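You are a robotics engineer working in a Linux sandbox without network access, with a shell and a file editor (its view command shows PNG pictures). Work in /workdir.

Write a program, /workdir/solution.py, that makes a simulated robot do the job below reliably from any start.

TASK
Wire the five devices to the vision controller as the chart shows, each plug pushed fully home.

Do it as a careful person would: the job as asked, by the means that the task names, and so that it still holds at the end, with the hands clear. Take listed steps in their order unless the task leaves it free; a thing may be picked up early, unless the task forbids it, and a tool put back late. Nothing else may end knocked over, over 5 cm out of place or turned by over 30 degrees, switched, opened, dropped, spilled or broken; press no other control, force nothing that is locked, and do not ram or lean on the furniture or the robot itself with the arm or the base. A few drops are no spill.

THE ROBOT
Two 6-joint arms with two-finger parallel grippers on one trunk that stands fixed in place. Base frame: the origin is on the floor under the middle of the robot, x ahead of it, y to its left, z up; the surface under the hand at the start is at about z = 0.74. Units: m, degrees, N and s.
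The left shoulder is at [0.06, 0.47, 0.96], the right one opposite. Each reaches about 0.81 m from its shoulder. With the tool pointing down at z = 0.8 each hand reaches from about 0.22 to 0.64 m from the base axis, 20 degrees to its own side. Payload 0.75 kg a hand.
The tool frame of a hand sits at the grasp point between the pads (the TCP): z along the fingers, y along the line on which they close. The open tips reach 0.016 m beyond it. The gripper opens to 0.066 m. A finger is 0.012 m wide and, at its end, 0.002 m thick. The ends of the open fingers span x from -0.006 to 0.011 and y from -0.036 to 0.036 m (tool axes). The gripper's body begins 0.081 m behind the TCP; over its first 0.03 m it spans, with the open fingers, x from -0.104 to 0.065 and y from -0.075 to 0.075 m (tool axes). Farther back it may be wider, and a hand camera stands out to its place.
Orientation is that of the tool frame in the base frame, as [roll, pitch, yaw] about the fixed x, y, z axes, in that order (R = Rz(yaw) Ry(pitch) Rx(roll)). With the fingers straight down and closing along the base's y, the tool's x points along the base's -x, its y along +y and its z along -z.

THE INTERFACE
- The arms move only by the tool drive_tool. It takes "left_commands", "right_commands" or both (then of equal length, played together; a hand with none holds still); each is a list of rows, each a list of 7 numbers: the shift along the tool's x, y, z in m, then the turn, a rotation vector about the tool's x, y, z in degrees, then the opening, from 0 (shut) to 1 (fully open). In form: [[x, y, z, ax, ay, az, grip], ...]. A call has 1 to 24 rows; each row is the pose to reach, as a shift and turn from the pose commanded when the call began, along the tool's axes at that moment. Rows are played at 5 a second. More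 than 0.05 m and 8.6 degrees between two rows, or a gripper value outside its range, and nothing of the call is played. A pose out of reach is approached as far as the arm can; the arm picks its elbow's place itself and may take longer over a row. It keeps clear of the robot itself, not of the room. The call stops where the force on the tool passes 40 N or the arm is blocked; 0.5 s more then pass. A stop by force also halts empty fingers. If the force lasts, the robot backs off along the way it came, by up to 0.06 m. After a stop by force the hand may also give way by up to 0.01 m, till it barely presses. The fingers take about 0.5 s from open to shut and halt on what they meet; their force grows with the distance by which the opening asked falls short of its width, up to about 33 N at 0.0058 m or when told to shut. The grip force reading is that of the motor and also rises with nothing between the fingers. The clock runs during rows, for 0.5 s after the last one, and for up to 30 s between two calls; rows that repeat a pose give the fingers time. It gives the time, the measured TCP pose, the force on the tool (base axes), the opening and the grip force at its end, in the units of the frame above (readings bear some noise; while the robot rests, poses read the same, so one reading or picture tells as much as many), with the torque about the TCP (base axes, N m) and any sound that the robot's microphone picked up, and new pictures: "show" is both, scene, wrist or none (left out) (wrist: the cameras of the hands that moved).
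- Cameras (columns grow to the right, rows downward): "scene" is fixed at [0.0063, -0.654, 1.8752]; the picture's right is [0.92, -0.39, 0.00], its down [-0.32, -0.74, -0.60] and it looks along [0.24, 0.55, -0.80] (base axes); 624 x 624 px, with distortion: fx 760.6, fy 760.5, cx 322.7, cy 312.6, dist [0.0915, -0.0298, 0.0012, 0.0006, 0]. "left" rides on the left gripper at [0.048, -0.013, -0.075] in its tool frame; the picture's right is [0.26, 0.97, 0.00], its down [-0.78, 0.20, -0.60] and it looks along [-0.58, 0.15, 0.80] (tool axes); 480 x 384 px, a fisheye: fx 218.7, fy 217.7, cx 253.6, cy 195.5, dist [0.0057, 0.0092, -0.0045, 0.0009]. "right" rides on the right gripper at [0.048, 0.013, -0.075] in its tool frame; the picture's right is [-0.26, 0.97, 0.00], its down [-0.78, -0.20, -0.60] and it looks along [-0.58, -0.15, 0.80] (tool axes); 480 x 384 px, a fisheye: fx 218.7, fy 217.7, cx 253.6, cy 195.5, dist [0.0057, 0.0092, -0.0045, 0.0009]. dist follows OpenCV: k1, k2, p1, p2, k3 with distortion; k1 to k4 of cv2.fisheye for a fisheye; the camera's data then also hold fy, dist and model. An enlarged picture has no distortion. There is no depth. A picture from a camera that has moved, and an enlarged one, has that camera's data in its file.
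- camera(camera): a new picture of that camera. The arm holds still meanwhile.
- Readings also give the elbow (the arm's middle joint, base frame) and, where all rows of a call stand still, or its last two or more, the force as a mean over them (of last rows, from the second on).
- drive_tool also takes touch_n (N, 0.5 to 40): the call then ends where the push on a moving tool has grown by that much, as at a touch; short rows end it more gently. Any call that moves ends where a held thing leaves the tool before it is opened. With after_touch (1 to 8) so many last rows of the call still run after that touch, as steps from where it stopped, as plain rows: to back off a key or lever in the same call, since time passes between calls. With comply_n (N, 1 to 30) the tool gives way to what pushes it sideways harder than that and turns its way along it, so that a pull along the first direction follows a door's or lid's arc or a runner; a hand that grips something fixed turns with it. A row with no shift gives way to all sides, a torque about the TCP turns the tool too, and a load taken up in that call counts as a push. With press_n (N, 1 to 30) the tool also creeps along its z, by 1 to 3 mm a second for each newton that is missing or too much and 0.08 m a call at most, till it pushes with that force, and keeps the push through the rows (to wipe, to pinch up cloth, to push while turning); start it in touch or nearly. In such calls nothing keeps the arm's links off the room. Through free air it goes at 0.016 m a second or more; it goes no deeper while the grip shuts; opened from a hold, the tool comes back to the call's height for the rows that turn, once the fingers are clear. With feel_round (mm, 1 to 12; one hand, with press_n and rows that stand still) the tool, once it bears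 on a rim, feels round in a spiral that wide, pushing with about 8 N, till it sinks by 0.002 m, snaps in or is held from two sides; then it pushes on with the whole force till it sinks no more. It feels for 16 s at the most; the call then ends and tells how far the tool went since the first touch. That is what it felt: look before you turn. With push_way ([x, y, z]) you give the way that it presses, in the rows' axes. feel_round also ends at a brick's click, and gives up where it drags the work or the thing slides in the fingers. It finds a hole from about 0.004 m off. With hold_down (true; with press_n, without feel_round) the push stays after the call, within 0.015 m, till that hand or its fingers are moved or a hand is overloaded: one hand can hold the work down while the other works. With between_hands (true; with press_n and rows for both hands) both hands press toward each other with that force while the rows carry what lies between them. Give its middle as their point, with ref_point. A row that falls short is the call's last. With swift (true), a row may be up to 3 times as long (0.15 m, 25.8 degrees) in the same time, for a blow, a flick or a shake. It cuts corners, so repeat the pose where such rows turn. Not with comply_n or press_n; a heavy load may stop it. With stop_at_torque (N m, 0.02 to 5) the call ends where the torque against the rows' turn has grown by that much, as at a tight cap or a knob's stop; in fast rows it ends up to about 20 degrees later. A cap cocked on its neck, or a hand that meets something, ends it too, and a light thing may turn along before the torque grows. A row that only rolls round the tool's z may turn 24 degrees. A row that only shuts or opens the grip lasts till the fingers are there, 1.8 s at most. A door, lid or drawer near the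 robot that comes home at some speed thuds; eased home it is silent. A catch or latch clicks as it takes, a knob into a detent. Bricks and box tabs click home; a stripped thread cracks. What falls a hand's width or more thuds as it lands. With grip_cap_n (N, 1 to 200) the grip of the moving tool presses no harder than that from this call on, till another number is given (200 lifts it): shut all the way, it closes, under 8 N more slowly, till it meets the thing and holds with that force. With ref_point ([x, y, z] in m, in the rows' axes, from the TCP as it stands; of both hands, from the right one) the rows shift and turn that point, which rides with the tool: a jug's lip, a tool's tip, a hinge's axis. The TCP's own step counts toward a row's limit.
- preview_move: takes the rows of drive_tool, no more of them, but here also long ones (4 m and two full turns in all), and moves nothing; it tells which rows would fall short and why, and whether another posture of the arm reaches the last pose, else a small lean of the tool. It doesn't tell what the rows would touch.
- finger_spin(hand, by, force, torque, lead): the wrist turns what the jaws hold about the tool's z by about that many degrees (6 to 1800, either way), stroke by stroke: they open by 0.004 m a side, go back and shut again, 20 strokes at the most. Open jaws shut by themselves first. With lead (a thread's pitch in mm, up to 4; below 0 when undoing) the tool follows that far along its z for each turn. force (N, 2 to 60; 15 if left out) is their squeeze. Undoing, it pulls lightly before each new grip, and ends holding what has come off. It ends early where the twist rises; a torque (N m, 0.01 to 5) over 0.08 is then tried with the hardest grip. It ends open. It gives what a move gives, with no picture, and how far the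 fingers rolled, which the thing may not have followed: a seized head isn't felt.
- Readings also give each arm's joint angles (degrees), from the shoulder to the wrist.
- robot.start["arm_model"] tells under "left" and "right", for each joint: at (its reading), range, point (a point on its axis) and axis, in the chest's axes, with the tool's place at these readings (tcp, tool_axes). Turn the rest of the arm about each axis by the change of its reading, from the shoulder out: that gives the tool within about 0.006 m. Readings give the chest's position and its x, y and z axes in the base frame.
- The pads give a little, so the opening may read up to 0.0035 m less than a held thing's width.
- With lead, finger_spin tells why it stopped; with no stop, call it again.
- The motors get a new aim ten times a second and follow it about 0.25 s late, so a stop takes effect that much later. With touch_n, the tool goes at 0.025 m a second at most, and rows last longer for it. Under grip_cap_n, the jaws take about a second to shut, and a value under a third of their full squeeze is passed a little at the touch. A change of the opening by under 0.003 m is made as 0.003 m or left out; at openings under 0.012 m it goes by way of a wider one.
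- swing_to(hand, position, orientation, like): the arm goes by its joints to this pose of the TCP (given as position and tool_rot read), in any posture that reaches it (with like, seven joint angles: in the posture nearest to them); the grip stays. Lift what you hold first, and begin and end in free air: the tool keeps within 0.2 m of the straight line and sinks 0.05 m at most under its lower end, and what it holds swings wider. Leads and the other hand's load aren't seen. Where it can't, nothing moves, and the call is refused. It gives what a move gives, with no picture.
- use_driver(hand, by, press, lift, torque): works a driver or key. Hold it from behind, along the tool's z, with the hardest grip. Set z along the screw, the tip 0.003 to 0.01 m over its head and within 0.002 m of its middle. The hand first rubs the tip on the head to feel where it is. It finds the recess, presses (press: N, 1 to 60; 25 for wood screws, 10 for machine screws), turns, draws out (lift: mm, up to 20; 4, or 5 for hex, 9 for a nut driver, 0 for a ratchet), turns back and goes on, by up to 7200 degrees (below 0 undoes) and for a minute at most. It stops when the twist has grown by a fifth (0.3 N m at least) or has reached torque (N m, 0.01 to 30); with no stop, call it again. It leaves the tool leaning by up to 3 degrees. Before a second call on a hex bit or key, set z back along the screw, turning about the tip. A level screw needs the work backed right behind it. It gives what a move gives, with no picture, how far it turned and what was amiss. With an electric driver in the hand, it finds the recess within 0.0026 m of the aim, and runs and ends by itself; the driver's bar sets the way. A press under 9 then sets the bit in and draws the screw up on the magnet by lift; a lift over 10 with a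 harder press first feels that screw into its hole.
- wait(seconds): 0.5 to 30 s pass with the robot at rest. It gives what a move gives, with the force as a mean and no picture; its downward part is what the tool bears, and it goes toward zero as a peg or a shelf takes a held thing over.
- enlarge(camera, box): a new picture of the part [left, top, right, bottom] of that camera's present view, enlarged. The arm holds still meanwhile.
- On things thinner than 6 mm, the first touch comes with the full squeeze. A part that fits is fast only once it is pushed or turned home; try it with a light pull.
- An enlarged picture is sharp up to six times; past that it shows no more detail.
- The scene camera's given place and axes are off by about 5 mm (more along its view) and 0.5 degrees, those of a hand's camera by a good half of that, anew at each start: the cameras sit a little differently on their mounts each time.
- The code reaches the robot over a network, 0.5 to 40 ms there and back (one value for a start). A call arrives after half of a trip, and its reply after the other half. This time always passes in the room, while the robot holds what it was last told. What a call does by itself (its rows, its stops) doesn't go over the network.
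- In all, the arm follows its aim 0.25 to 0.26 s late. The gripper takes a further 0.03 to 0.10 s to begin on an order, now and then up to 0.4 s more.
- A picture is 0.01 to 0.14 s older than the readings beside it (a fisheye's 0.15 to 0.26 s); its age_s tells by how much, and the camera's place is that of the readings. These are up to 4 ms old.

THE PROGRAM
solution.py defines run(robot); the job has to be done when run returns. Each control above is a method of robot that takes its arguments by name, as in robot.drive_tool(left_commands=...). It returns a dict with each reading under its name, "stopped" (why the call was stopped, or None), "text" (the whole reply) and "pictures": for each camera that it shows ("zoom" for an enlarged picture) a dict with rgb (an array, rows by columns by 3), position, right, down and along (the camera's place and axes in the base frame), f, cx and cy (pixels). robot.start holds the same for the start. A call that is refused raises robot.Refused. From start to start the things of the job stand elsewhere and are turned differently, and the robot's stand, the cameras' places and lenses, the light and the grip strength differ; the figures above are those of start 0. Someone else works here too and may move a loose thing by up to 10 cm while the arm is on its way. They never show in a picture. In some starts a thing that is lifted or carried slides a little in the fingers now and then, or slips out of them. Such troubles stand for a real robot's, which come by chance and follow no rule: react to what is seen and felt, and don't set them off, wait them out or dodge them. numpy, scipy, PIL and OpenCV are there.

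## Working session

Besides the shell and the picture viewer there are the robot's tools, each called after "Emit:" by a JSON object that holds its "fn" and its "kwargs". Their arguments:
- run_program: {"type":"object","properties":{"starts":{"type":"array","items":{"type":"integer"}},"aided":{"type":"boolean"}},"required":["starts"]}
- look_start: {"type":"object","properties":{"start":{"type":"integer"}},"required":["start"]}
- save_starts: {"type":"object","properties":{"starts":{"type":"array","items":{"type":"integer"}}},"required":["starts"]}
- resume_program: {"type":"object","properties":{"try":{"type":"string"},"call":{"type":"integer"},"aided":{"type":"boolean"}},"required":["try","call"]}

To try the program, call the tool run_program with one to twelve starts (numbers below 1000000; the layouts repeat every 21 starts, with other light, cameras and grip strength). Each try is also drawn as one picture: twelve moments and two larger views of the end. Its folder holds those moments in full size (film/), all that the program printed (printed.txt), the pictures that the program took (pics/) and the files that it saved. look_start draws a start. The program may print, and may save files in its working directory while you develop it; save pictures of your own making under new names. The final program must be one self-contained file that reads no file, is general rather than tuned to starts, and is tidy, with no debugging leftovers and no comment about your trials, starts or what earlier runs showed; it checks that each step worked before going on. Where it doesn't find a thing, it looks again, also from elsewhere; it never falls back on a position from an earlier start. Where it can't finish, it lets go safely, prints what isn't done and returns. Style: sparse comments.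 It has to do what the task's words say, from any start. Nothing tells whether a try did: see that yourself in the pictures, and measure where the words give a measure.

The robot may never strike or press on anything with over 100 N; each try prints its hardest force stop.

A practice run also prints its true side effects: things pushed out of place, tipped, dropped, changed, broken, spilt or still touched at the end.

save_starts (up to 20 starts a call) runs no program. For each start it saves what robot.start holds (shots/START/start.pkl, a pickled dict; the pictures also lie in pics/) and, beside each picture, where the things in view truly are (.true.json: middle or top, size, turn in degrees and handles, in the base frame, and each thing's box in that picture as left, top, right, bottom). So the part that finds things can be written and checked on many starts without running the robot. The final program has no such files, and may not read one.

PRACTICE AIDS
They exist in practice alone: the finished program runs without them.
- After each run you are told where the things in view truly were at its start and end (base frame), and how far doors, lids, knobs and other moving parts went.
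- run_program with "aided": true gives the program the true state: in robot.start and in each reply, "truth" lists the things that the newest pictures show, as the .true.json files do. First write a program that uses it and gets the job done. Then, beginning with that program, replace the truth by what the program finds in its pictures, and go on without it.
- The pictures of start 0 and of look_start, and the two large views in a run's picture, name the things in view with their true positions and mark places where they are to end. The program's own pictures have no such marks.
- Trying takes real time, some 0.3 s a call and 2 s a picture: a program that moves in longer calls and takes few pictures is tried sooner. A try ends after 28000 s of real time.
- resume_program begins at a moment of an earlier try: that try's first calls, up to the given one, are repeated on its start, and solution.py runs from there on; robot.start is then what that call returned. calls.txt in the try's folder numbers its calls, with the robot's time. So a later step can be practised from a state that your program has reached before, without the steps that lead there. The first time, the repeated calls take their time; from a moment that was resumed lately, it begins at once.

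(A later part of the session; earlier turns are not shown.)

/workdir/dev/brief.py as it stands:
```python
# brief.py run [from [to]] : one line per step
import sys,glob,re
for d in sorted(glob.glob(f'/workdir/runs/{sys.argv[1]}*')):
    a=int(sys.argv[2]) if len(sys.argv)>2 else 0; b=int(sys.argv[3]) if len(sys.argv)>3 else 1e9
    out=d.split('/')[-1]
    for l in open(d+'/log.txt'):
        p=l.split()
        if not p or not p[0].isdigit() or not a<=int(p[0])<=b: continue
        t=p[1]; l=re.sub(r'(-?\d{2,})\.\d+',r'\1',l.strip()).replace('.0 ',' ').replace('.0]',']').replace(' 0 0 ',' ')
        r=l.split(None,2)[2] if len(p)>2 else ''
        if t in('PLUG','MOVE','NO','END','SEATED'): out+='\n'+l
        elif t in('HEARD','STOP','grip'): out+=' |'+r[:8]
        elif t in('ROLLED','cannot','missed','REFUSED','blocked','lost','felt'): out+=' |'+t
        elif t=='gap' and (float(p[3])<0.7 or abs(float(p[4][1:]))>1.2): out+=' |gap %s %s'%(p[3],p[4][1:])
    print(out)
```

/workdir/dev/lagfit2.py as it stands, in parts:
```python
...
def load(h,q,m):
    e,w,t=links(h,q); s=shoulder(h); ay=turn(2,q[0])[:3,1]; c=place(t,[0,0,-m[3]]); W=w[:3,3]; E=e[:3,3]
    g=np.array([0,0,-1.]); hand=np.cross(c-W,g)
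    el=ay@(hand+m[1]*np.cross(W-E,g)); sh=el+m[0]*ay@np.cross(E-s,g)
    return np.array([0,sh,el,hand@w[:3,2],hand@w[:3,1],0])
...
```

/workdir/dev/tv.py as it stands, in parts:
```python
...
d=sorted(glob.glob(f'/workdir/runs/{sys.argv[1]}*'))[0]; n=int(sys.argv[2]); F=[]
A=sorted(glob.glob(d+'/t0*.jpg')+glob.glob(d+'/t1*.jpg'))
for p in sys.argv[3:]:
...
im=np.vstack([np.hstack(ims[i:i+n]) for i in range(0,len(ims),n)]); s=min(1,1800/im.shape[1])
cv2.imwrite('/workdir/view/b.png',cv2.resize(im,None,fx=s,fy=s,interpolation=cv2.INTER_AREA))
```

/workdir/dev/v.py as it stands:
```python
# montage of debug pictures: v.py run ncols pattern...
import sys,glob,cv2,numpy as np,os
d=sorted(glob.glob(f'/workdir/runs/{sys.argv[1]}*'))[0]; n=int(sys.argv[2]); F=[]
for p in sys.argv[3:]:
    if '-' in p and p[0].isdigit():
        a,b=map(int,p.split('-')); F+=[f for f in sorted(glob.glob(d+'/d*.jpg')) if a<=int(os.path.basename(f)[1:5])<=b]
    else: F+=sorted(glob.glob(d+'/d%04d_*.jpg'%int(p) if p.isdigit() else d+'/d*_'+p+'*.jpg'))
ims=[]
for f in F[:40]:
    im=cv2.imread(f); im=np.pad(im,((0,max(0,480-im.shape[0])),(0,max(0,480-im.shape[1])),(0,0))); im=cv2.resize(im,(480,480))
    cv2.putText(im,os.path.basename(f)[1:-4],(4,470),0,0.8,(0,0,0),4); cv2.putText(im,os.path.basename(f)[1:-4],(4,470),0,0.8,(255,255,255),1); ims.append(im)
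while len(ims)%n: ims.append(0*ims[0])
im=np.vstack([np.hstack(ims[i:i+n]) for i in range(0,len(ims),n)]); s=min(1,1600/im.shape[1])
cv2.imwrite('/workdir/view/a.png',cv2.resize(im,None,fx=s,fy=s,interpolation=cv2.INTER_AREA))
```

```bash
cd /workdir; python3 dev/brief.py 017 | cut -c1-170
```

```text
017_start0
38 PLUG white left -0.066 5.98 [420 87 -50] 0.016 [40 -8 0] |17 |snap
72 PLUG white right -0.195 2.05 [441 -106 -20] 0.016 [25 0 -0] |16 |snap |felt
98 MOVE red right 2.22 [409 -139 70] (0.016, 0.0) [20 0] to [375 90 746 66] |11
113 PLUG red left 0.28 3.02 [370 88 80] 0.016 [20 0 0] |11 |snap
142 MOVE red right 2.71 [305 8.1 120] (0.021, 0.0) [30 0] to [360 120 746 72] |11
158 PLUG red left 0.022 2.86 [356 103 80] 0.016 [25 0 0] |11 |snap
188 MOVE blue left 1.89 [350 186 -100] (0.016, 0.0) [30 0] to [315 -90 746 -76] |19
203 PLUG blue right -0.11 3.6 [304 -90 -100] 0.016 [30 0 -0] |19 |felt |snap |right st
238 MOVE blue left 2.29 [289 172 -160] (0.016, 0.0) [20 0] to [315 -90 746 -75] |19
254 PLUG blue right -0.33 2.1 [310 -92 -80] 0.016 [20 0 -0] |19 |snap
285 PLUG yellow left 0.188 2.2 [334 40 -70] 0.016 [20 0 0] |11 |snap
315 PLUG yellow left -0.022 3.48 [293 19 -80] 0.016 [25 0 0] |11 |felt |snap
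353 MOVE green left 4.07 [229 81 100] (0.016, 0.005) [10 10] to [315 150 747 78] |14
368 PLUG green left 0.066 4.85 [312 148 80] 0.016 [30 0 0] |13 |snap
399 MOVE green right 16 [201 -47 118] cord 0.105 [20 30] to [265 11 744 30 0 86] |2.6 |right st
417 MOVE green left 11 [205 -18 -63] cord 0.085 [10 -30] to [246 105 744 -30 0 -89] |0
435 MOVE green left 10 [215 -35 -58] cord 0.105 [-10 -10] to [252 85 743 -10 0 -83] |3.2
453 MOVE green left 2.86 [239 227 90] (0.016, 0.005) [10 10] to [285 240 747 77] |14
468 PLUG green left 0.375 3.53 [283 244 80] 0.016 [20 0 0] |13 |snap |gap 0.148 -0.6 |gap 0.965 -1.9
541 PLUG white right -0.195 2.09 [508 -141 -20] 0.016 [30 0 -0]
549 PLUG white right -0.195 3.68 [509 -141 -20] 0.021 [30 0 -0]
559 MOVE white right 4.43 [463 -114 -55] cord 0.015 [10 0] to [380 -135 742 -86] |2.6 |pop
598 PLUG white right -0.195 2.04 [402 -168 -60] 0.016 [25 0 -0] |16 |missed |snap |felt |gap 0.436 5.2
642 PLUG white right -0.195 4.07 [505 -147 -20] 0.016 [30 0 -0]
654 PLUG white right -0.195 5.04 [510 -143 -10] 0.016 [30 0 -0]
662 MOVE white right 4.86 [466 -126 -52] cord 0.015 [20 0] to [376 -154 742 -86]
670 MOVE white right 5.52 [454 -99 -71] cord 0.045 [0 0] to [376 -126 742 -101] |2.6 |pop
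707 PLUG white right -0.195 3.02 [411 -174 -50] 0.016 [25 0 -0] |17 |snap |felt |gap 0.455 5.6
757 SEATED 10 {'green': 7, 'red': 4, 'yellow': 2, 'white': 11, 'blue': 4}
759 END real 2.02e+03 cpu 111
017_start1
44 MOVE white left 3.89 [457 65 -100] (0.016, 0.0) [20 10] to [390 -90 746 -89] |17
61 PLUG white right -0.195 3.64 [391 -93 -90] 0.016 [20 0 -0] |16 |snap |felt
91 PLUG white right -0.066 4.33 [506 35 0] 0.016 [30 8 -0] |17 |felt |missed |snap |felt
136 PLUG red left 0.28 7.38 [361 -24 60] 0.021 [20 -20 0] |11 |snap
168 PLUG red left 0.022 6.14 [509 70 50] 0.021 [30 -20 0] |11 |snap
198 MOVE blue left 4.33 [290 124 -100] (0.016, 0.0) [30 0] to [345 -90 746 -87] |19
215 PLUG blue right -0.11 3.26 [374 -81 -100] 0.016 [20 0 -0] |19 |snap |felt
242 PLUG blue right -0.33 2.36 [262 65 150] 0.016 [20 0 -0]
249 PLUG blue right -0.33 3.99 [263 67 150] 0.021 [20 0 -0]
256 MOVE blue right 4.97 [262 67 150] (0.011, 0.0) [20 0] to [270 -75 746 -167] |20
273 PLUG blue right -0.33 2.14 [270 -79 -150] 0.016 [20 0 -0] |20 |snap
302 PLUG yellow left 0.188 2.4 [234 47 -120] 0.016 [30 0 0] |11 |snap
334 PLUG yellow left -0.022 5.93 [205 59 -110] 0.016 [30 -20 -15] |11 |missed |felt |snap
395 MOVE green right 4.65 [253 -100 90] (0.016, 0.0) [20 10] to [315 90 747 78] |14
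410 PLUG green left 0.066 5.61 [314 83 80] 0.016 [25 0 0] |14 |snap
437 MOVE green right 6.27 [206 -89 90] (0.016, 0.0) [20 30] to [300 90 747 59] |right st |5.7 |ROLLED
456 MOVE green left 10 [211 -35 -156] cord 0.035 [30 0] to [353 190 742 90]
472 MOVE green left 11 [201 -38 -164] cord 0.025 [30 0] to [326 185 742 88]
488 MOVE green left 12 [254 -10 -156] cord 0.085 [10 0] to [379 203 742 103] |3.4 |pop |gap 0 -0.0 |gap 0.873 -1.3
534 MOVE green left 6.23 [398 103 -10] (0.016, 0.0) [20 0] to [375 195 747 17] |12 |ROLLED
553 MOVE green left 11 [338 110 -3] cord 0.025 [10 33] to [345 76 748 -33 0 -13] |3
576 MOVE green left 5.31 [381 67 -20] (0.023, 0.005) [10 0] to [375 180 747 15] |12 |ROLLED
595 MOVE green left 11 [331 85 -16] cord 0.015 [10 33] to [356 63 748 -33 0 -19] |2.7
618 MOVE green left 6.5 [384 47 -30] (0.016, 0.0) [20 0] to [405 75 747 -20] |12 |ROLLED
637 MOVE green left 11 [225 58 -163] cord 0.025 [20 0] to [294 147 742 -176]
653 MOVE green left 5.32 [372 64 -20] (0.016, 0.005) [10 0] to [405 75 747 -15] |12 |ROLLED
672 MOVE green left 12 [214 112 -150] cord 0.015 [30 0] to [319 164 742 169]
688 MOVE green left 11 [323 80 -12] cord 0.015 [10 33] to [358 113 748 -33 0 -24] |0
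708 MOVE green left 8.4 [376 72 -20] (0.016, 0.0) [20 0] to [405 90 747 -16] |12 |ROLLED |gap 0.87 -1.3
759 SEATED 8 {'green': 16, 'red': 2, 'yellow': 2, 'white': 3, 'blue': 6}
761 END real 2.08e+03 cpu 112
017_start3
40 MOVE white right 4.26 [458 -54 -120] (0.016, 0.0) [-20 0] to [420 -225 746 -104] |16
59 PLUG white right -0.195 3.63 [425 -139 -110] 0.016 [20 0 -0] |16 |snap
88 PLUG white right -0.066 5.55 [519 -83 -40] 0.021 [40 8 -0] |17 |felt |missed |felt |snap
139 MOVE red right 7.42 [473 -187 90] (0.023, 0.005) [30 0] to [360 135 746 83]
151 MOVE red right 8.06 [473 -240 88] cord 0.015 [10 0] to [354 66 742 81]
165 MOVE red right 8.49 [471 -270 85] cord 0.045 [10 0] to [347 52 742 78] |3.2
184 PLUG red left 0.28 4.49 [365 133 80] 0.016 [25 0 0] |11 |snap
210 PLUG red right 0.022 3.79 [448 -239 -70] 0.016 [30 0 15] |11 |snap
240 MOVE blue right 5.89 [439 -11 -100] (0.011, 0.0) [-10 0] to [420 -165 746 -97]
246 MOVE blue left 6.44 [453 60 -100] cord 0.035 [0 0] to [348 -18 742 -92] |2.9
263 PLUG blue right -0.11 3.07 [429 -36 -40] 0.016 [25 0 -0] |20 |snap
292 MOVE blue right 4.3 [349 -108 -130] (0.021, 0.0) [-20 10] to [405 -165 746 -90] |20
310 PLUG blue right -0.33 3.03 [406 -61 10] 0.016 [20 0 -0] |11 |ROLLED
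323 MOVE blue right 3.87 [364 -79 77] cord 0.015 [10 -33] to [311 -107 748 33 0 68]
336 MOVE blue right 5.88 [393 -112 -159] cord 0.065 [0 -33] to [333 -145 748 33 0 -173]
346 MOVE blue right 5.74 [365 -89 107] cord 0.025 [0 -33] to [311 -116 748 33 0 96] |3.2
362 PLUG yellow left 0.188 4.58 [326 -8.1 -60] 0.016 [25 0 0] |11 |felt |snap
398 MOVE yellow left 1.26 [353 0.6 -70] (0.016, 0.0) [20 0] to [300 -90 746 -65] |11
414 PLUG yellow left -0.022 4.05 [293 -89 -100] 0.016 [30 0 -15] |11 |snap
444 MOVE green right 5.91 [239 -58 110] (0.016, 0.0) [20 10] to [405 105 747 67] |14
459 MOVE green left 7.96 [397 102 80] (0.016, 0.0) [20 0] to [375 240 747 84] |14
474 MOVE green left 2.96 [372 239 90] (0.016, 0.005) [10 0] to [375 285 747 87] |14
489 MOVE green left 9.54 [183 -77 150] (0.016, 0.005) [20 30] to [315 180 747 79] |cannot
497 MOVE green left 4.59 [375 282 90] (0.011, 0.0) [20 0] to [375 330 747 88] |14
512 PLUG green left 0.066 5.63 [377 328 90] 0.016 [30 0 0] |14 |snap
544 MOVE green right 10 [185 -83 180] (0.021, 0.0) [30 0] to [300 180 747 86] |cannot
558 MOVE green left 11 [186 -84 180] (0.016, 0.0) [20 10] to [330 195 747 79] |cannot
568 PLUG blue right -0.33 2.9 [359 -51 50] 0.016 [20 0 -0]
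576 PLUG blue right -0.33 5.17 [359 -51 50] 0.021 [20 0 -0]
584 MOVE blue right 4.5 [359 -51 50] (0.011, 0.0) [20 0] to [360 -135 746 107]
592 MOVE blue right 4.33 [329 -93 80] cord 0.015 [10 0] to [366 -186 742 122] |2.9
609 PLUG blue right -0.33 2.61 [352 -112 110] 0.021 [20 0 -0]
617 MOVE blue right 3.29 [352 -112 110] (0.023, 0.005) [10 0] to [330 -150 746 115]
625 PLUG blue right -0.33 4.93 [347 -116 120] 0.016 [20 0 -0]
633 MOVE blue right 3.6 [372 -160 128] cord 0.015 [10 0] to [360 -192 742 132] |3.2
654 MOVE green left 11 [236 -74 -170] cord 0.015 [10 0] to [359 173 742 88] |2.9
675 PLUG green left 0.375 3.83 [358 250 90] 0.016 [20 0 0] |14 |snap |gap 0.968 -1.4
743 SEATED 9 {'green': 10, 'red': 5, 'yellow': 3, 'white': 3, 'blue': 16}
745 END real 2.07e+03 cpu 132
017_start4
40 MOVE white left 3.36 [457 114 -70] (0.016, 0.0) [20 0] to [405 -90 746 -67] |17
55 PLUG white right -0.195 3.46 [406 -90 -70] 0.016 [25 0 -0] |17 |snap
85 MOVE white left 5.65 [508 115 40] (0.021, 0.0) [30 -10] to [405 -105 746 -62] |17
101 MOVE white right 1.19 [432 -73 10] (0.016, 0.0) [20 0] to [405 -105 746 4.8] |17
117 PLUG white right -0.066 2.92 [412 -85 30] 0.016 [25 0 -0] |17 |missed |felt |missed |snap
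169 PLUG red right 0.022 5.54 [485 14 70] 0.021 [30 -10 15] |11 |snap
197 PLUG red left 0.28 2.14 [427 110 70] 0.016 [20 0 0] |11 |snap
224 MOVE blue left 1.69 [379 38 -80] (0.016, 0.0) [20 0] to [300 -75 746 -76] |19
239 PLUG blue right -0.33 4.1 [299 -73 -90] 0.016 [20 0 -0] |19 |snap
266 PLUG blue right -0.11 2.64 [221 -12 -160] 0.016 [25 0 -0] |20 |snap |felt
294 PLUG yellow left 0.188 2.03 [256 192 -100] 0.016 [30 0 0] |11 |snap
322 PLUG yellow left -0.022 7.19 [195 165 -110] 0.016 [30 -30 -15] |11 |missed |left sto |missed
373 MOVE yellow right 6.58 [470 -5.2 -6.9] cord 0.025 [30 0] to [374 -183 742 -66]
381 MOVE yellow right 6.98 [440 -0.4 -12] cord 0.055 [20 0] to [356 -160 742 -66]
389 MOVE yellow right 7.55 [480 -6.6 -5.8] cord 0.015 [10 10] to [381 -191 743 10 0 -66] |6.5
406 PLUG yellow right -0.022 2.94 [397 -233 -70] 0.016 [30 0 -0] |11 |snap
434 MOVE green right 5.16 [357 -10 70] (0.016, 0.005) [10 0] to [345 90 747 79] |14
449 MOVE green left 3.03 [364 8.3 40] (0.016, 0.005) [10 0] to [405 150 747 46] |14
465 MOVE green left 3.03 [361 115 60] (0.016, 0.005) [10 0] to [345 225 747 66] |14
481 MOVE green left 3.27 [342 227 70] (0.016, 0.005) [10 0] to [345 270 747 71] |14
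496 MOVE green left 3.41 [343 266 70] (0.016, 0.005) [10 0] to [360 315 747 68] |14
511 PLUG green left 0.375 4.74 [357 311 70] 0.016 [20 0 0] |14 |snap
542 PLUG green left 0.066 5.63 [390 123 -60] 0.016 [20 0 0] |14 |snap
594 SEATED 10 {'green': 7, 'red': 2, 'yellow': 6, 'white': 5, 'blue': 3}
596 END real 1.69e+03 cpu 92
017_start5
40 MOVE white left 3.15 [491 32 -60] (0.016, 0.0) [30 10] to [360 -105 746 -75] |17
55 PLUG white right -0.066 3.22 [473 -75 -40] 0.016 [25 0 -0] |17 |felt |missed |snap |gap 0.518 3.5
96 PLUG white right -0.195 4.35 [338 -126 -120] 0.016 [25 -8 -0] |17 |snap |felt
127 PLUG red right 0.022 6.25 [428 -44 100] 0.016 [30 -10 15]
133 MOVE red right 3.91 [429 -44 100] (0.011, 0.0) [20 0] to [375 105 746 82]
139 MOVE red right 6 [441 -96 106] cord 0.015 [0 0] to [305 51 742 98] |2.4
156 PLUG red left 0.28 5.25 [293 93 110] 0.016 [20 10 0] |11 |snap |gap 0.577 3.0
182 MOVE red right 5.78 [426 -93 156] cord 0.045 [10 0] to [280 10 742 100] |2.7
198 MOVE red left 1.82 [330 62 40] (0.016, 0.005) [10 0] to [300 105 746 38] |11
213 PLUG red left 0.022 3.61 [299 111 40] 0.016 [20 0 -15] |11 |snap
244 MOVE blue left 2.44 [284 -0.6 -110] (0.016, 0.0) [20 0] to [315 -90 746 -73] |20
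259 PLUG blue right -0.33 3.08 [312 -87 -80] 0.016 [20 0 -0] |20 |snap |gap 0.517 4.8
287 PLUG blue right -0.11 2.92 [375 -76 -20] 0.016 [30 0 -0]
293 PLUG blue right -0.11 5.19 [375 -76 -20] 0.021 [30 0 -0]
299 MOVE blue right 4.74 [374 -76 -20] (0.011, 0.0) [20 0] to [390 -165 746 -52]
305 MOVE blue right 4.63 [307 -54 -6.8] cord 0.035 [10 0] to [357 -111 742 -36] |2.4
322 PLUG blue right -0.11 2.2 [428 -127 -10] 0.016 [30 0 -0] |19 |snap |felt
352 PLUG yellow left 0.188 3.26 [230 74 -120] 0.016 [40 0 0] |11 |snap
380 PLUG yellow left -0.022 5.8 [210 112 -110] 0.016 [30 -20 -15] |11 |snap
410 MOVE green right 2.96 [273 -75 90] (0.016, 0.005) [10 0] to [315 105 747 80]
422 MOVE green right 3.96 [280 -74 90] (0.016, 0.005) [10 0] to [315 105 747 82] |13
437 MOVE green left 2.5 [314 103 90] (0.016, 0.005) [10 0] to [360 120 747 77] |13
452 MOVE green right 4.76 [237 -53 70] (0.016, 0.005) [10 10] to [300 105 747 56] |13
467 MOVE green left 3.41 [295 108 80] (0.016, 0.005) [10 0] to [315 195 747 77] |13
482 MOVE green left 2.51 [350 105 90] (0.016, 0.005) [10 0] to [360 195 747 87] |13
498 MOVE green left 3.03 [321 168 70] (0.016, 0.005) [10 0] to [330 210 747 70] |13
513 MOVE green left 3.7 [331 211 70] (0.016, 0.005) [10 0] to [345 255 747 68] |13
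528 MOVE green left 2.35 [360 200 90] (0.016, 0.005) [10 0] to [375 240 747 87] |13
543 PLUG green left 0.066 4.79 [379 240 80] 0.016 [30 0 0] |13 |snap |gap 0.588 4.0
571 MOVE green left 2.67 [345 254 70] (0.016, 0.005) [10 0] to [360 300 747 71] |13
586 MOVE green left 2.64 [361 303 70] (0.016, 0.005) [10 0] to [375 345 747 71] |13
601 MOVE green left 4.22 [376 344 70] (0.016, 0.005) [10 0] to [345 360 747 80] |13
616 MOVE green left 1.97 [349 359 80] (0.016, 0.005) [10 0] to [390 360 747 69] |13
631 MOVE green left 4.66 [392 361 70] (0.009000000000000001, 0.005) [10 0] to [360 360 747 78] |13
646 MOVE green left 2.07 [362 361 80] (0.016, 0.005) [10 0] to [405 360 747 69] |13
681 SEATED 9 {'green': 16, 'red': 7, 'yellow': 2, 'white': 3, 'blue': 7}
683 END real 1.94e+03 cpu 106
017_start6
40 MOVE white left 3.33 [480 69 -70] (0.016, 0.0) [20 10] to [330 -75 746 -82] |17
55 PLUG white right -0.195 3.49 [324 -51 -80] 0.016 [20 0 -0]
63 PLUG white right -0.195 5.16 [324 -51 -80] 0.021 [20 0 -0]
71 PLUG white right -0.195 5.94 [420 -9 -60] 0.016 [15 8 -0] |11 |ROLLED
84 MOVE white right 5.13 [397 38 -64] cord 0.015 [10 33] to [384 -188 748 -33 0 -87] |3.1
101 PLUG white right -0.066 2.91 [382 -232 -80] 0.016 [30 0 -0] |16 |snap |felt
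131 PLUG white right -0.195 2.33 [302 -62 -90] 0.016 [25 0 -0] |16 |snap
162 PLUG red right 0.022 4.23 [401 -77 70] 0.016 [30 0 15] |11 |snap
193 PLUG red left 0.28 6.78 [366 -54 60] 0.021 [20 -30 0] |11 |snap
225 PLUG blue right -0.11 2.38 [320 -120 -90] 0.016 [30 0 -0] |20 |snap
256 MOVE blue right 3.54 [257 -86 -100] (0.016, 0.005) [10 -10] to [345 -150 746 -73] |0
269 MOVE blue left 3.78 [236 -86 -120] (0.016, 0.0) [30 -10] to [330 -150 746 -69] |20
284 PLUG blue right -0.33 1.65 [328 -152 -70] 0.016 [20 0 -0] |19 |snap
313 MOVE yellow left 3.91 [255 105 -100] (0.016, 0.005) [10 -10] to [285 120 746 -91] |10
328 PLUG yellow left 0.188 2.47 [287 121 -90] 0.016 [30 0 0] |11 |snap
360 MOVE yellow right 5.98 [204 94 -100] (0.016, 0.0) [-10 -30] to [300 -90 746 -77] |11
375 PLUG yellow right -0.022 3.35 [302 -90 -80] 0.016 [30 0 -0] |11 |snap
406 MOVE green right 3.72 [299 -124 60] (0.016, 0.005) [10 0] to [285 45 747 69] |13
421 PLUG green left 0.066 6.9 [281 44 80] 0.016 [20 8 0] |13 |snap
453 MOVE green right 13 [236 -203 160] cord 0.165 [20 0] to [347 -62 742 147] |2.6
476 MOVE green right 7.53 [237 -41 122] cord 0.095 [30 0] to [352 40 742 82] |2.6
496 MOVE green left 3.41 [224 109 160] (0.016, 0.005) [10 0] to [420 240 747 97] |13
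513 MOVE green left 12 [439 184 20] (0.016, 0.0) [30 0] to [420 225 747 33]
519 MOVE green left 13 [439 183 20] (0.021, 0.0) [30 0] to [420 225 747 33]
525 MOVE green left 15 [439 183 20] (0.011, 0.0) [30 0] to [420 225 747 33]
531 MOVE green left 16 [439 184 20] (0.016, 0.005) [10 0] to [420 225 747 33]
537 MOVE green left 18 [390 166 15] cord 0.015 [10 0] to [389 317 742 50]
545 MOVE green left 18 [441 185 20] (0.009000000000000001, 0.005) [10 0] to [420 225 747 33]
551 MOVE green left 19 [439 183 20] (0.023, 0.005) [10 0] to [420 225 747 33]
557 MOVE green left 20 [439 183 20] (0.016, 0.0) [30 0] to [420 225 747 33] |13 |ROLLED
570 MOVE green left 16 [431 186 30] (0.021, 0.0) [20 0] to [420 225 747 41] |13 |ROLLED
583 MOVE green left 19 [385 160 27] cord 0.015 [10 33] to [371 205 748 -33 0 17]
591 MOVE green left 22 [386 160 28] cord 0.015 [10 33] to [368 188 748 -33 0 41]
619 SEATED 9 {'green': 16, 'red': 2, 'yellow': 4, 'white': 7, 'blue': 4}
621 END real 1.83e+03 cpu 120
017_start7
40 MOVE white left 4.96 [478 84 -110] (0.016, 0.0) [0 20] to [270 -75 746 -154] |18
55 PLUG white right -0.066 3.86 [280 -63 -150] 0.016 [25 0 -0] |16 |snap |felt
84 MOVE white left 2.26 [377 29 -110] (0.021, 0.0) [30 0] to [405 -105 746 -69] |16
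100 PLUG white right -0.195 2.3 [391 -121 -90] 0.016 [25 0 -0] |16 |snap |felt
130 PLUG red right 0.022 6.29 [307 2.9 100] 0.016 [30 0 15] |11 |snap
161 MOVE red right 3.27 [337 6 120] (0.016, 0.005) [10 0] to [270 75 746 152]
173 MOVE red right 4.67 [338 11 130] (0.011, 0.0) [20 0] to [270 60 746 164] |11
189 PLUG red left 0.28 2.2 [271 69 150] 0.016 [25 0 0] |11 |snap
220 PLUG blue right -0.11 6.22 [441 -67 -70] 0.016 [20 8 -0] |20 |missed |felt |missed |right st |snap |gap 0.443 3.9
295 PLUG blue right -0.33 5.76 [371 -10 -70] 0.016 [20 8 -0] |20 |snap
330 MOVE blue right 12 [496 -98 3] cord 0.295 [20 10] to [379 -142 743 10 0 -17]
344 NO PLAN
354 NO PLAN
360 MOVE blue right 6.62 [443 -90 -11] cord 0.055 [10 0] to [369 -268 742 -91] |2.5 |pop
389 PLUG blue right -0.11 3.28 [383 -344 -80] 0.016 [30 0 -0]
395 MOVE blue right 2.72 [382 -343 -80] (0.011, 0.0) [20 0] to [345 -360 746 -92] |22
410 PLUG yellow left 0.188 4.18 [239 117 -130] 0.016 [25 0 0] |11 |snap
443 MOVE yellow left 5.17 [201 133 -120] (0.016, 0.005) [20 -20] to [285 -90 746 -74] |0
456 MOVE yellow left 6.6 [196 135 -120] (0.016, 0.005) [30 -20] to [345 -90 746 -83] |0
469 MOVE yellow left 7.19 [254 244 -115] cord 0.085 [20 0] to [351 18 742 -82] |2.9
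486 PLUG yellow right -0.022 3.5 [354 -104 -90] 0.016 [25 0 -0] |11 |felt |snap
529 MOVE green right 5.34 [248 -120 90] (0.016, 0.005) [10 10] to [285 60 747 64] |14
548 PLUG green left 0.375 3.55 [280 60 90] 0.016 [20 0 0] |14 |snap
592 MOVE green left 10 [201 345 -172] cord 0.015 [30 -10] to [277 238 743 -10 0 -123] |3.2
616 MOVE green left 13 [207 285 19] cord 0.025 [-20 10] to [282 216 743 10 0 57]
630 MOVE green left 9.55 [275 318 -156] cord 0.105 [10 0] to [338 274 742 -128] |2.9
654 MOVE green left 13 [207 299 16] cord 0.025 [-20 10] to [282 216 743 10 0 57]
668 MOVE green left 12 [283 323 -160] cord 0.105 [10 0] to [345 283 742 -133] |2.5
692 MOVE green left 9.68 [200 311 -166] cord 0.015 [30 0] to [291 208 742 -115] |2.9
713 PLUG blue right -0.11 2.25 [346 -360 -90] 0.016 [30 0 -0] |19 |snap |felt
746 MOVE green left 10 [200 276 -162] cord 0.015 [30 0] to [291 193 742 -116]
762 MOVE green left 11 [285 307 -160] cord 0.105 [10 0] to [343 269 742 -134] |2.9
786 MOVE green left 12 [285 323 -165] cord 0.105 [10 0] to [344 269 742 -134] |3.2
810 MOVE green left 11 [275 323 -168] cord 0.095 [10 0] to [335 264 742 -136] |2.9
834 MOVE green left 11 [285 325 -166] cord 0.105 [10 0] to [344 269 742 -135] |2.9
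858 MOVE green left 10 [201 307 -166] cord 0.015 [30 0] to [291 208 742 -116] |2.9
883 MOVE green left 12 [286 306 -162] cord 0.105 [10 0] to [344 268 742 -137] |2.9
907 MOVE green left 12 [286 321 -167] cord 0.105 [10 0] to [345 268 742 -137] |2.5
947 SEATED 9 {'green': 16, 'red': 4, 'yellow': 5, 'white': 4, 'blue': 9}
949 END real 2.32e+03 cpu 120
017_start8
40 MOVE white left 2.09 [491 63 -60] (0.016, 0.0) [30 0] to [375 -105 746 -71] |17
55 PLUG white right -0.195 3.25 [368 -107 -90] 0.016 [25 0 -0] |17 |snap |felt
83 PLUG white right -0.066 2.61 [512 -77 20] 0.016 [30 0 -0] |17 |snap |felt
113 MOVE red right 5.45 [396 -196 75] cord 0.015 [10 0] to [343 83 742 68] |3.8
130 PLUG red right 0.022 4.14 [336 -88 90] 0.016 [30 0 15] |11 |snap
158 MOVE red left 3.53 [339 112 110] (0.016, 0.005) [-10 0] to [375 150 746 79] |0
171 MOVE red left 5.03 [339 112 110] (0.023, 0.005) [-20 0] to [375 150 746 79] |0
184 PLUG red left 0.28 6.51 [340 111 110] 0.016 [25 10 0] |11 |snap
214 MOVE blue left 4.63 [296 45 -80] (0.016, 0.0) [20 0] to [330 -90 746 -78] |20
229 PLUG blue right -0.33 3.41 [334 -83 -60] 0.016 [20 0 -0] |20 |snap
262 MOVE blue right 7.05 [288 73 58] cord 0.025 [10 0] to [425 -193 742 -71] |3.5
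281 MOVE blue right 3.9 [486 -191 -90] (0.021, 0.0) [10 10] to [420 -270 746 -110] |0
294 MOVE blue right 5.92 [492 -139 -18] cord 0.025 [20 0] to [427 -229 742 -41] |2.9
311 PLUG blue right -0.11 2.97 [436 -280 -100] 0.016 [20 0 -0]
319 PLUG blue right -0.11 4.59 [435 -281 -100] 0.021 [20 0 -0]
325 MOVE blue right 4.22 [436 -280 -100] (0.011, 0.0) [20 0] to [420 -360 746 -114]
333 PLUG yellow left 0.188 1.83 [369 16 -90] 0.016 [25 0 0] |11 |snap
363 PLUG yellow left -0.022 4.01 [374 6.7 -80] 0.016 [30 0 -15] |11 |snap
394 MOVE green right 4.66 [239 -90 100] (0.016, 0.005) [10 10] to [330 60 747 58] |14
413 MOVE green left 4.49 [321 59 70] (0.016, 0.005) [10 0] to [345 195 747 68] |14
434 MOVE green left 6.2 [345 195 60] (0.016, 0.005) [10 0] to [375 225 747 57] |13 |ROLLED
453 MOVE green left 15 [232 20 -134] cord 0.065 [10 -10] to [298 58 743 -10 0 -115] |2.9
476 MOVE green left 6.62 [386 246 50] (0.016, 0.0) [20 0] to [420 285 747 50] |13 |ROLLED
495 MOVE green left 11 [347 197 53] cord 0.025 [10 33] to [330 215 748 -33 0 62] |2.9 |thud
522 MOVE green left 7.37 [201 242 178] cord 0.015 [30 -10] to [279 146 743 -10 0 -132] |3.5
547 MOVE green left 9.58 [413 178 -70] (0.011, 0.0) [20 0] to [420 120 747 -110] |17
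562 PLUG blue right -0.11 6.37 [437 -275 -100] 0.021 [20 0 -0]
570 MOVE blue right 4.22 [445 -224 -83] cord 0.015 [10 0] to [442 -313 742 -99] |3.2
587 PLUG blue right -0.11 4.56 [430 -358 -120] 0.016 [25 8 -0]
595 MOVE blue right 3.95 [429 -359 -120] (0.016, 0.005) [10 0] to [375 -360 746 -117]
603 PLUG blue right -0.11 7.07 [429 -358 -120] 0.021 [20 8 -0]
612 MOVE blue right 4.64 [453 -314 -104] cord 0.015 [10 0] to [396 -312 742 -100]
620 MOVE blue right 4.94 [454 -293 -87] cord 0.035 [10 0] to [395 -292 742 -82] |3.5
637 PLUG blue right -0.11 3.36 [377 -356 -130] 0.016 [25 0 -0]
650 MOVE green left 10 [412 177 -70] (0.016, 0.0) [20 0] to [420 120 747 -109] |13 |ROLLED
669 MOVE green left 9.83 [406 220 80] (0.016, 0.0) [20 0] to [420 300 747 80]
681 MOVE green left 11 [205 185 -173] cord 0.015 [30 0] to [282 158 742 -145] |left sto |8.4
705 MOVE green left 12 [405 172 -80] (0.011, 0.0) [20 0] to [420 120 747 -117]
719 MOVE green left 12 [392 233 -68] cord 0.025 [10 0] to [394 326 742 -56] |2.9 |thud
742 MOVE green left 5.76 [352 278 -110] (0.016, 0.0) [30 0] to [390 270 747 -108] |13 |ROLLED
763 MOVE green left 11 [371 325 -104] cord 0.015 [10 -33] to [413 301 748 33 0 -110]
777 MOVE green left 11 [202 282 -163] cord 0.015 [30 -30] to [276 208 744 -30 0 -123] |3.5 |gap 0.983 -1.3
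813 SEATED 7 {'green': 16, 'red': 5, 'yellow': 2, 'white': 3, 'blue': 16}
815 END real 2.01e+03 cpu 128
```

```bash
cd /workdir; cat > dev/firsts.py <<'E'
import sys,glob,cv2,numpy as np,os
ims=[]
for d in sorted(glob.glob(f'/workdir/runs/{sys.argv[1]}*')):
    A=sorted(glob.glob(d+'/t0*.jpg')+glob.glob(d+'/t1*.jpg')); f=A[int(sys.argv[2])]
    im=cv2.imread(f); t=d.split('start')[-1]+' '+os.path.basename(f)[1:-4]
    cv2.putText(im,t,(4,400),0,1,(0,0,0),5); cv2.putText(im,t,(4,400),0,1,(255,255,255),2); ims.append(im)
n=2
while len(ims)%n: ims.append(0*ims[0])
im=np.vstack([np.hstack(ims[i:i+n]) for i in range(0,len(ims),n)]); s=min(1,1800/im.shape[1])
cv2.imwrite('/workdir/view/b.png',cv2.resize(im,None,fx=s,fy=s,interpolation=cv2.INTER_AREA))
E
python3 dev/firsts.py 017 0
```

```text
(no output)
```

View /workdir/view/b.png

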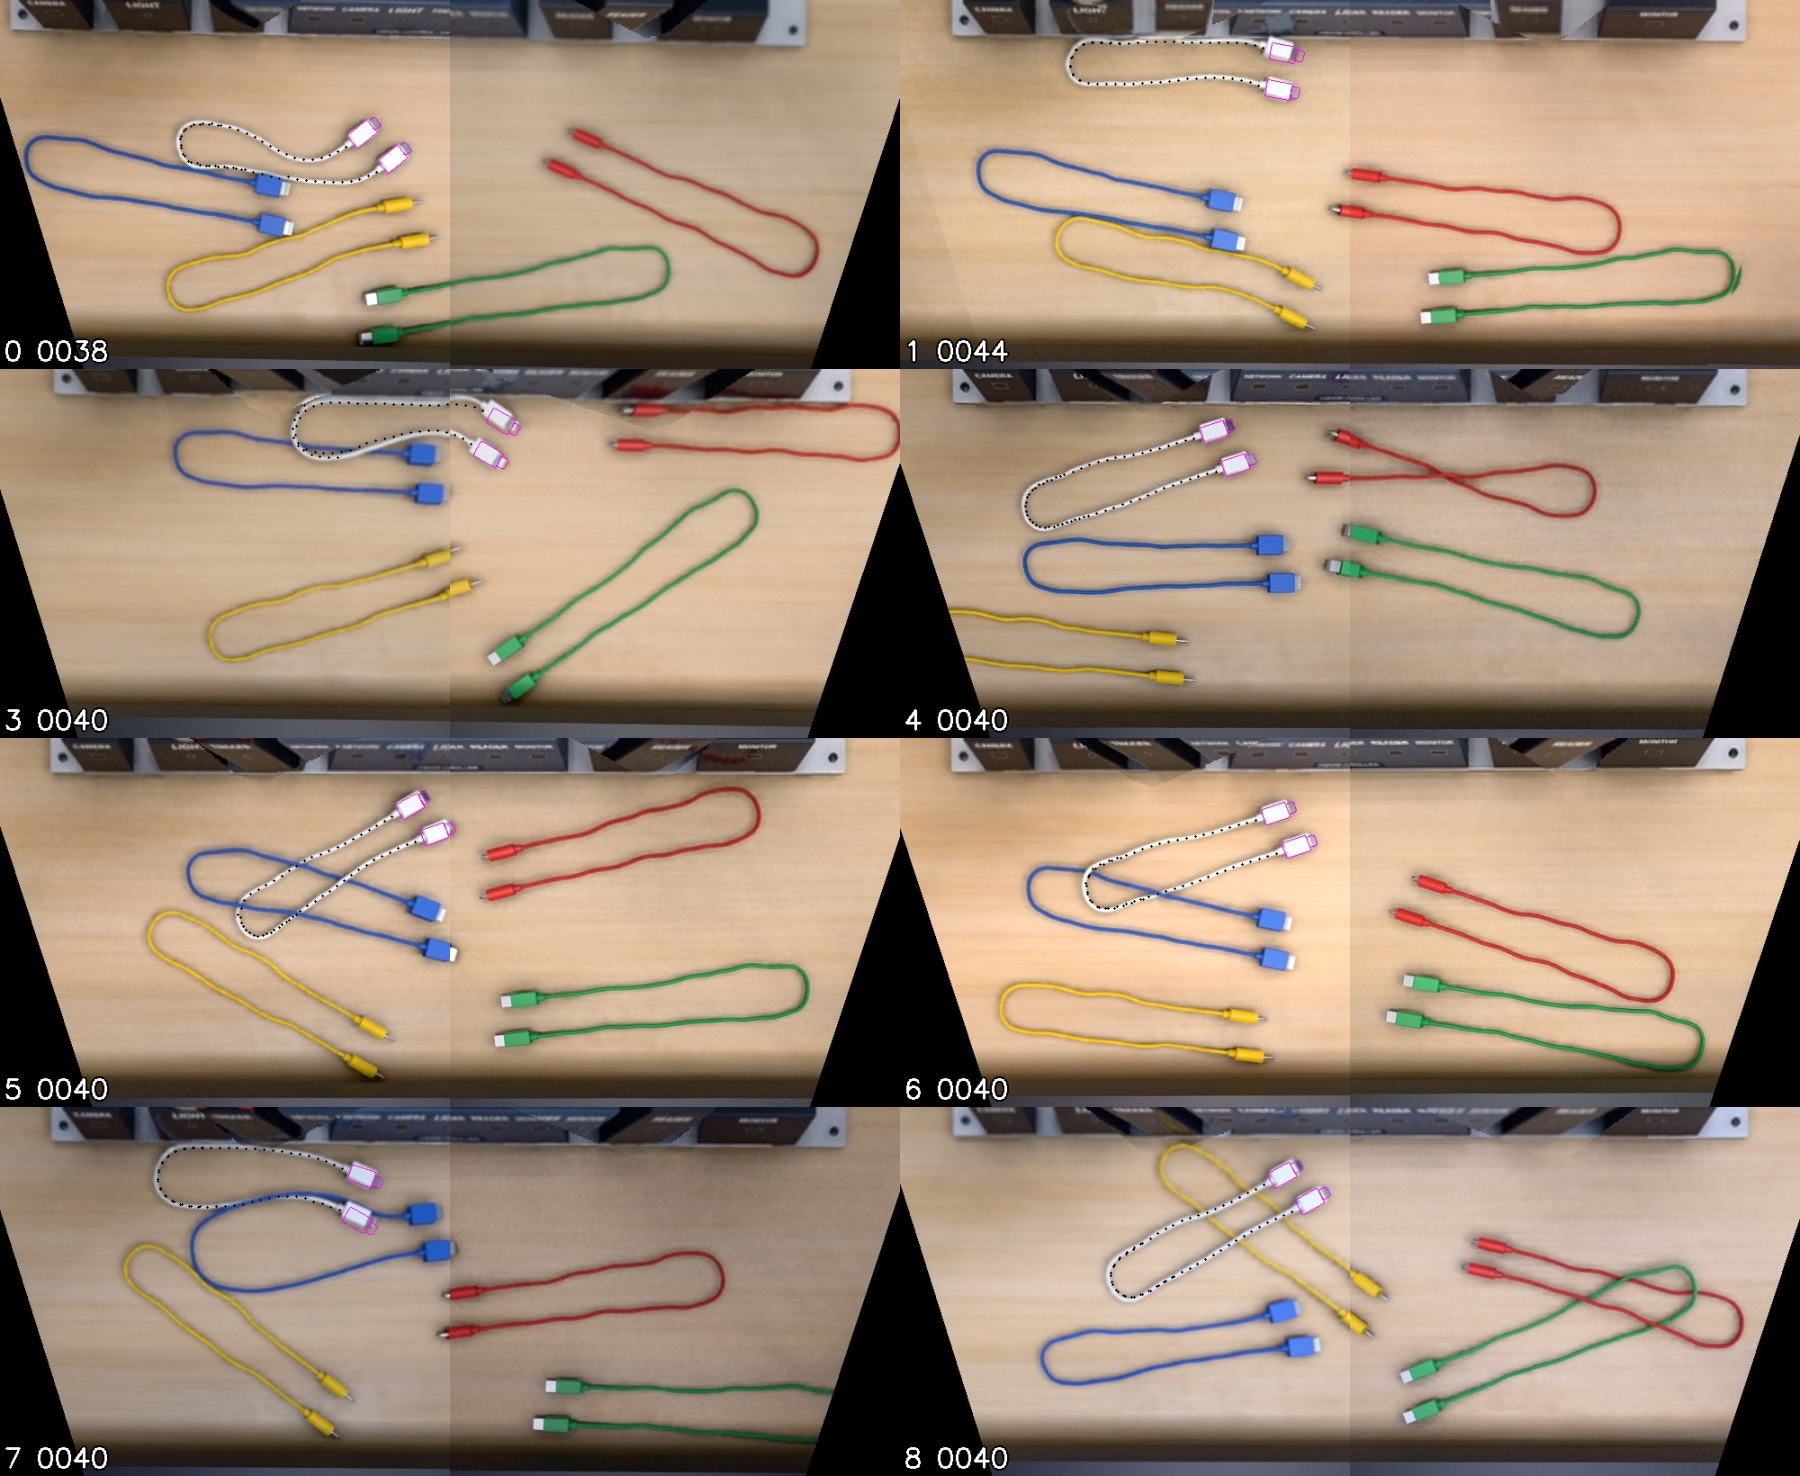

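```bash
cd /workdir; ls shots/3 shots/3/pics; python3 - <<'E'
import json,glob
j=json.load(open(glob.glob('shots/3/pics/*scene*.true.json')[0]))
print(type(j), (j if isinstance(j,list) else list(j.items()))[:3])
for s in range(20):
    seen={}
    for f in glob.glob(f'shots/{s}/pics/*.true.json'):
        j=json.load(open(f)); j=j if isinstance(j,list) else j.get('things',j)
        for t in j:
            p=t.get('middle') or t.get('top')
            seen[(t['name'],tuple(p))]=t
    out=f'{s:2d} '
    for c in ('green','yellow','blue','red','white'):
        out+=c[0]+':'+' '.join('(%3d %4d %4d)'%(p[0]*1000,p[1]*1000,t.get('turn',0) or 0) for (n,p),t in sorted(seen.items()) if n==c+' plug').ljust(31)+' '
    print(out)
E
```

```text
shots/3:
pics
start.pkl

shots/3/pics:
000_left.json
000_left.png
000_left.true.json
000_right.json
000_right.png
000_right.true.json
000_scene.json
000_scene.png
000_scene.true.json
<class 'dict'> [('time_s', 0.0), ('things', [{'name': 'green lead', 'centre': [0.32, -0.22, 0.743], 'corners': [[0.416, -0.316, 0.742], [0.249, -0.085, 0.747], [0.208, -0.1, 0.747], [0.385, -0.341, 0.742]], 'top_z': 0.747, 'box': [328, 224, 425, 307]}, {'name': 'green plug', 'centre': [0.194, -0.082, 0.747], 'size': [0.015, 0.014, 0.049], 'yaw': 36.0, 'tilt': 90, 'foot_top_z': [0.74, 0.754], 'box': [423, 302, 442, 322]}, {'name': 'green plug', 'centre': [0.236, -0.067, 0.747], 'size': [0.015, 0.014, 0.049], 'yaw': 36.0, 'tilt': 90, 'foot_top_z': [0.74, 0.754], 'box': [399, 305, 419, 325]}, {'name': 'red lead', 'centre': [0.482, -0.369, 0.743], 'corners': [[0.503, -0.489, 0.742], [0.504, -0.232, 0.746], [0.462, -0.22, 0.746], [0.46, -0.489, 0.742]], 'top_z': 0.747, 'box': [280, 182, 323, 251]}, {'name': 'red plug', 'centre': [0.462, -0.198, 0.746], 'size': [0.013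, 0.013, 0.048], 'yaw': 0.0, 'tilt': 90, 'foot_top_z': [0.74, 0.753], 'box': [294, 251, 303, 267]}, {'name': 'red plug', 'centre': [0.505, -0.21, 0.746], 'size': [0.013, 0.013, 0.048], 'yaw': 0.0, 'tilt': 90, 'foot_top_z': [0.74, 0.753], 'box': [274, 246, 283, 261]}, {'name': 'yellow lead', 'centre': [0.276, 0.147, 0.743], 'corners': [[0.333, 0.033, 0.746], [0.26, 0.263, 0.742], [0.226, 0.252, 0.742], [0.296, 0.01, 0.746]], 'top_z': 0.747, 'box': [348, 341, 411, 479]}, {'name': 'yellow plug', 'centre': [0.303, -0.013, 0.746], 'size': [0.013, 0.013, 0.052], 'yaw': -163.0, 'tilt': 90, 'foot_top_z': [0.74, 0.753], 'box': [364, 321, 374, 342]}, {'name': 'yellow plug', 'centre': [0.34, 0.01, 0.746], 'size': [0.013, 0.013, 0.052], 'yaw': -163.0, 'tilt': 90, 'foot_top_z': [0.74, 0.753], 'box': [341, 328, 352, 350]}, {'name': 'white lead', 'centre': [0.487, 0.078, 0.745], 'corners': [[0.504, -0.036, 0.746], [0.502, 0.165, 0.744], [0.458, 0.169, 0.746], [0.463, -0.023, 0.746]], 'top_z': 0.748, 'box': [228, 311, 281, 406]}, {'name': 'white plug', 'centre': [0.451, -0.04, 0.746], 'size': [0.018, 0.012, 0.045], 'yaw': 146.0, 'tilt': 90, 'foot_top_z': [0.74, 0.752], 'box': [278, 305, 299, 321]}, {'name': 'white plug', 'centre': [0.493, -0.053, 0.746], 'size': [0.018, 0.012, 0.045], 'yaw': 146.0, 'tilt': 90, 'foot_top_z': [0.74, 0.752], 'box': [258, 298, 278, 313]}, {'name': 'blue lead', 'centre': [0.441, 0.184, 0.743], 'corners': [[0.471, 0.298, 0.742], [0.433, 0.3, 0.742], [0.411, 0.045, 0.746], [0.454, 0.054, 0.746]], 'top_z': 0.746, 'box': [226, 349, 303, 486]}, {'name': 'blue plug', 'centre': [0.41, 0.025, 0.746], 'size': [0.021, 0.012, 0.045], 'yaw': 176.0, 'tilt': 90, 'foot_top_z': [0.74, 0.752], 'box': [297, 330, 312, 350]}, {'name': 'blue plug', 'centre': [0.453, 0.034, 0.746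], 'size': [0.021, 0.012, 0.045], 'yaw': 176.0, 'tilt': 90, 'foot_top_z': [0.74, 0.752], 'box': [272, 332, 287, 352]}])]Traceback (most recent call last):
  File "<stdin>", line 10, in <module>
TypeError: 'NoneType' object is not iterable
```

```bash
cd /workdir; awk '$1>=432 && $1<=450' runs/017_start1/log.txt | cut -c1-200; python3 dev/v.py 017_start1 4 437-447
```

```text
433 gap 19 1 [0.3 0.1 -0.0 -0.4 0.2 0.0]
433 CHECKPOINT green
437 ends green 0.87 (True, '[206.0 -89.9 90.0]', 60)
437 option left 0.375 7.09 1.08 0.016 0
437 option right 0.375 5.12 1.14 0.016 0
437 option left 0.375 7.62 1.08 0.021 0
437 option right 0.375 5.56 1.14 0.021 0
437 option left 0.375 7.78 1.08 0.011 0
437 option right 0.375 5.89 1.16 0.011 0
437 MOVE green right 6.27 [206.0 -89.9 90.0] (0.016, 0.0) [20.0 30.0] to [300.0 90.0 747.0 0.0 0.0 59.8]
439 inspect green 1 [206.2 -89.4 744.4 -0.3 -0.3 86.5] [0.5 -0.2 -2.6 -0.3 -0.3 -3.5]
439 hindrance 0.016 0.0192 0
441 close 1 [205.3 -89.1 744.5 -0.6 -0.2 86.5]
442 down [1.1 0.5 1.0] [-3.1 -3.8 2.9]
443 STOP right stopped in row 1 (right hand): the force on the tool passed its limit at 40 N (the readings are from after the stop); the commanded pose is now the measured one []
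443 grip 5.7
443 ROLLED
446 CHECKPOINT green
```

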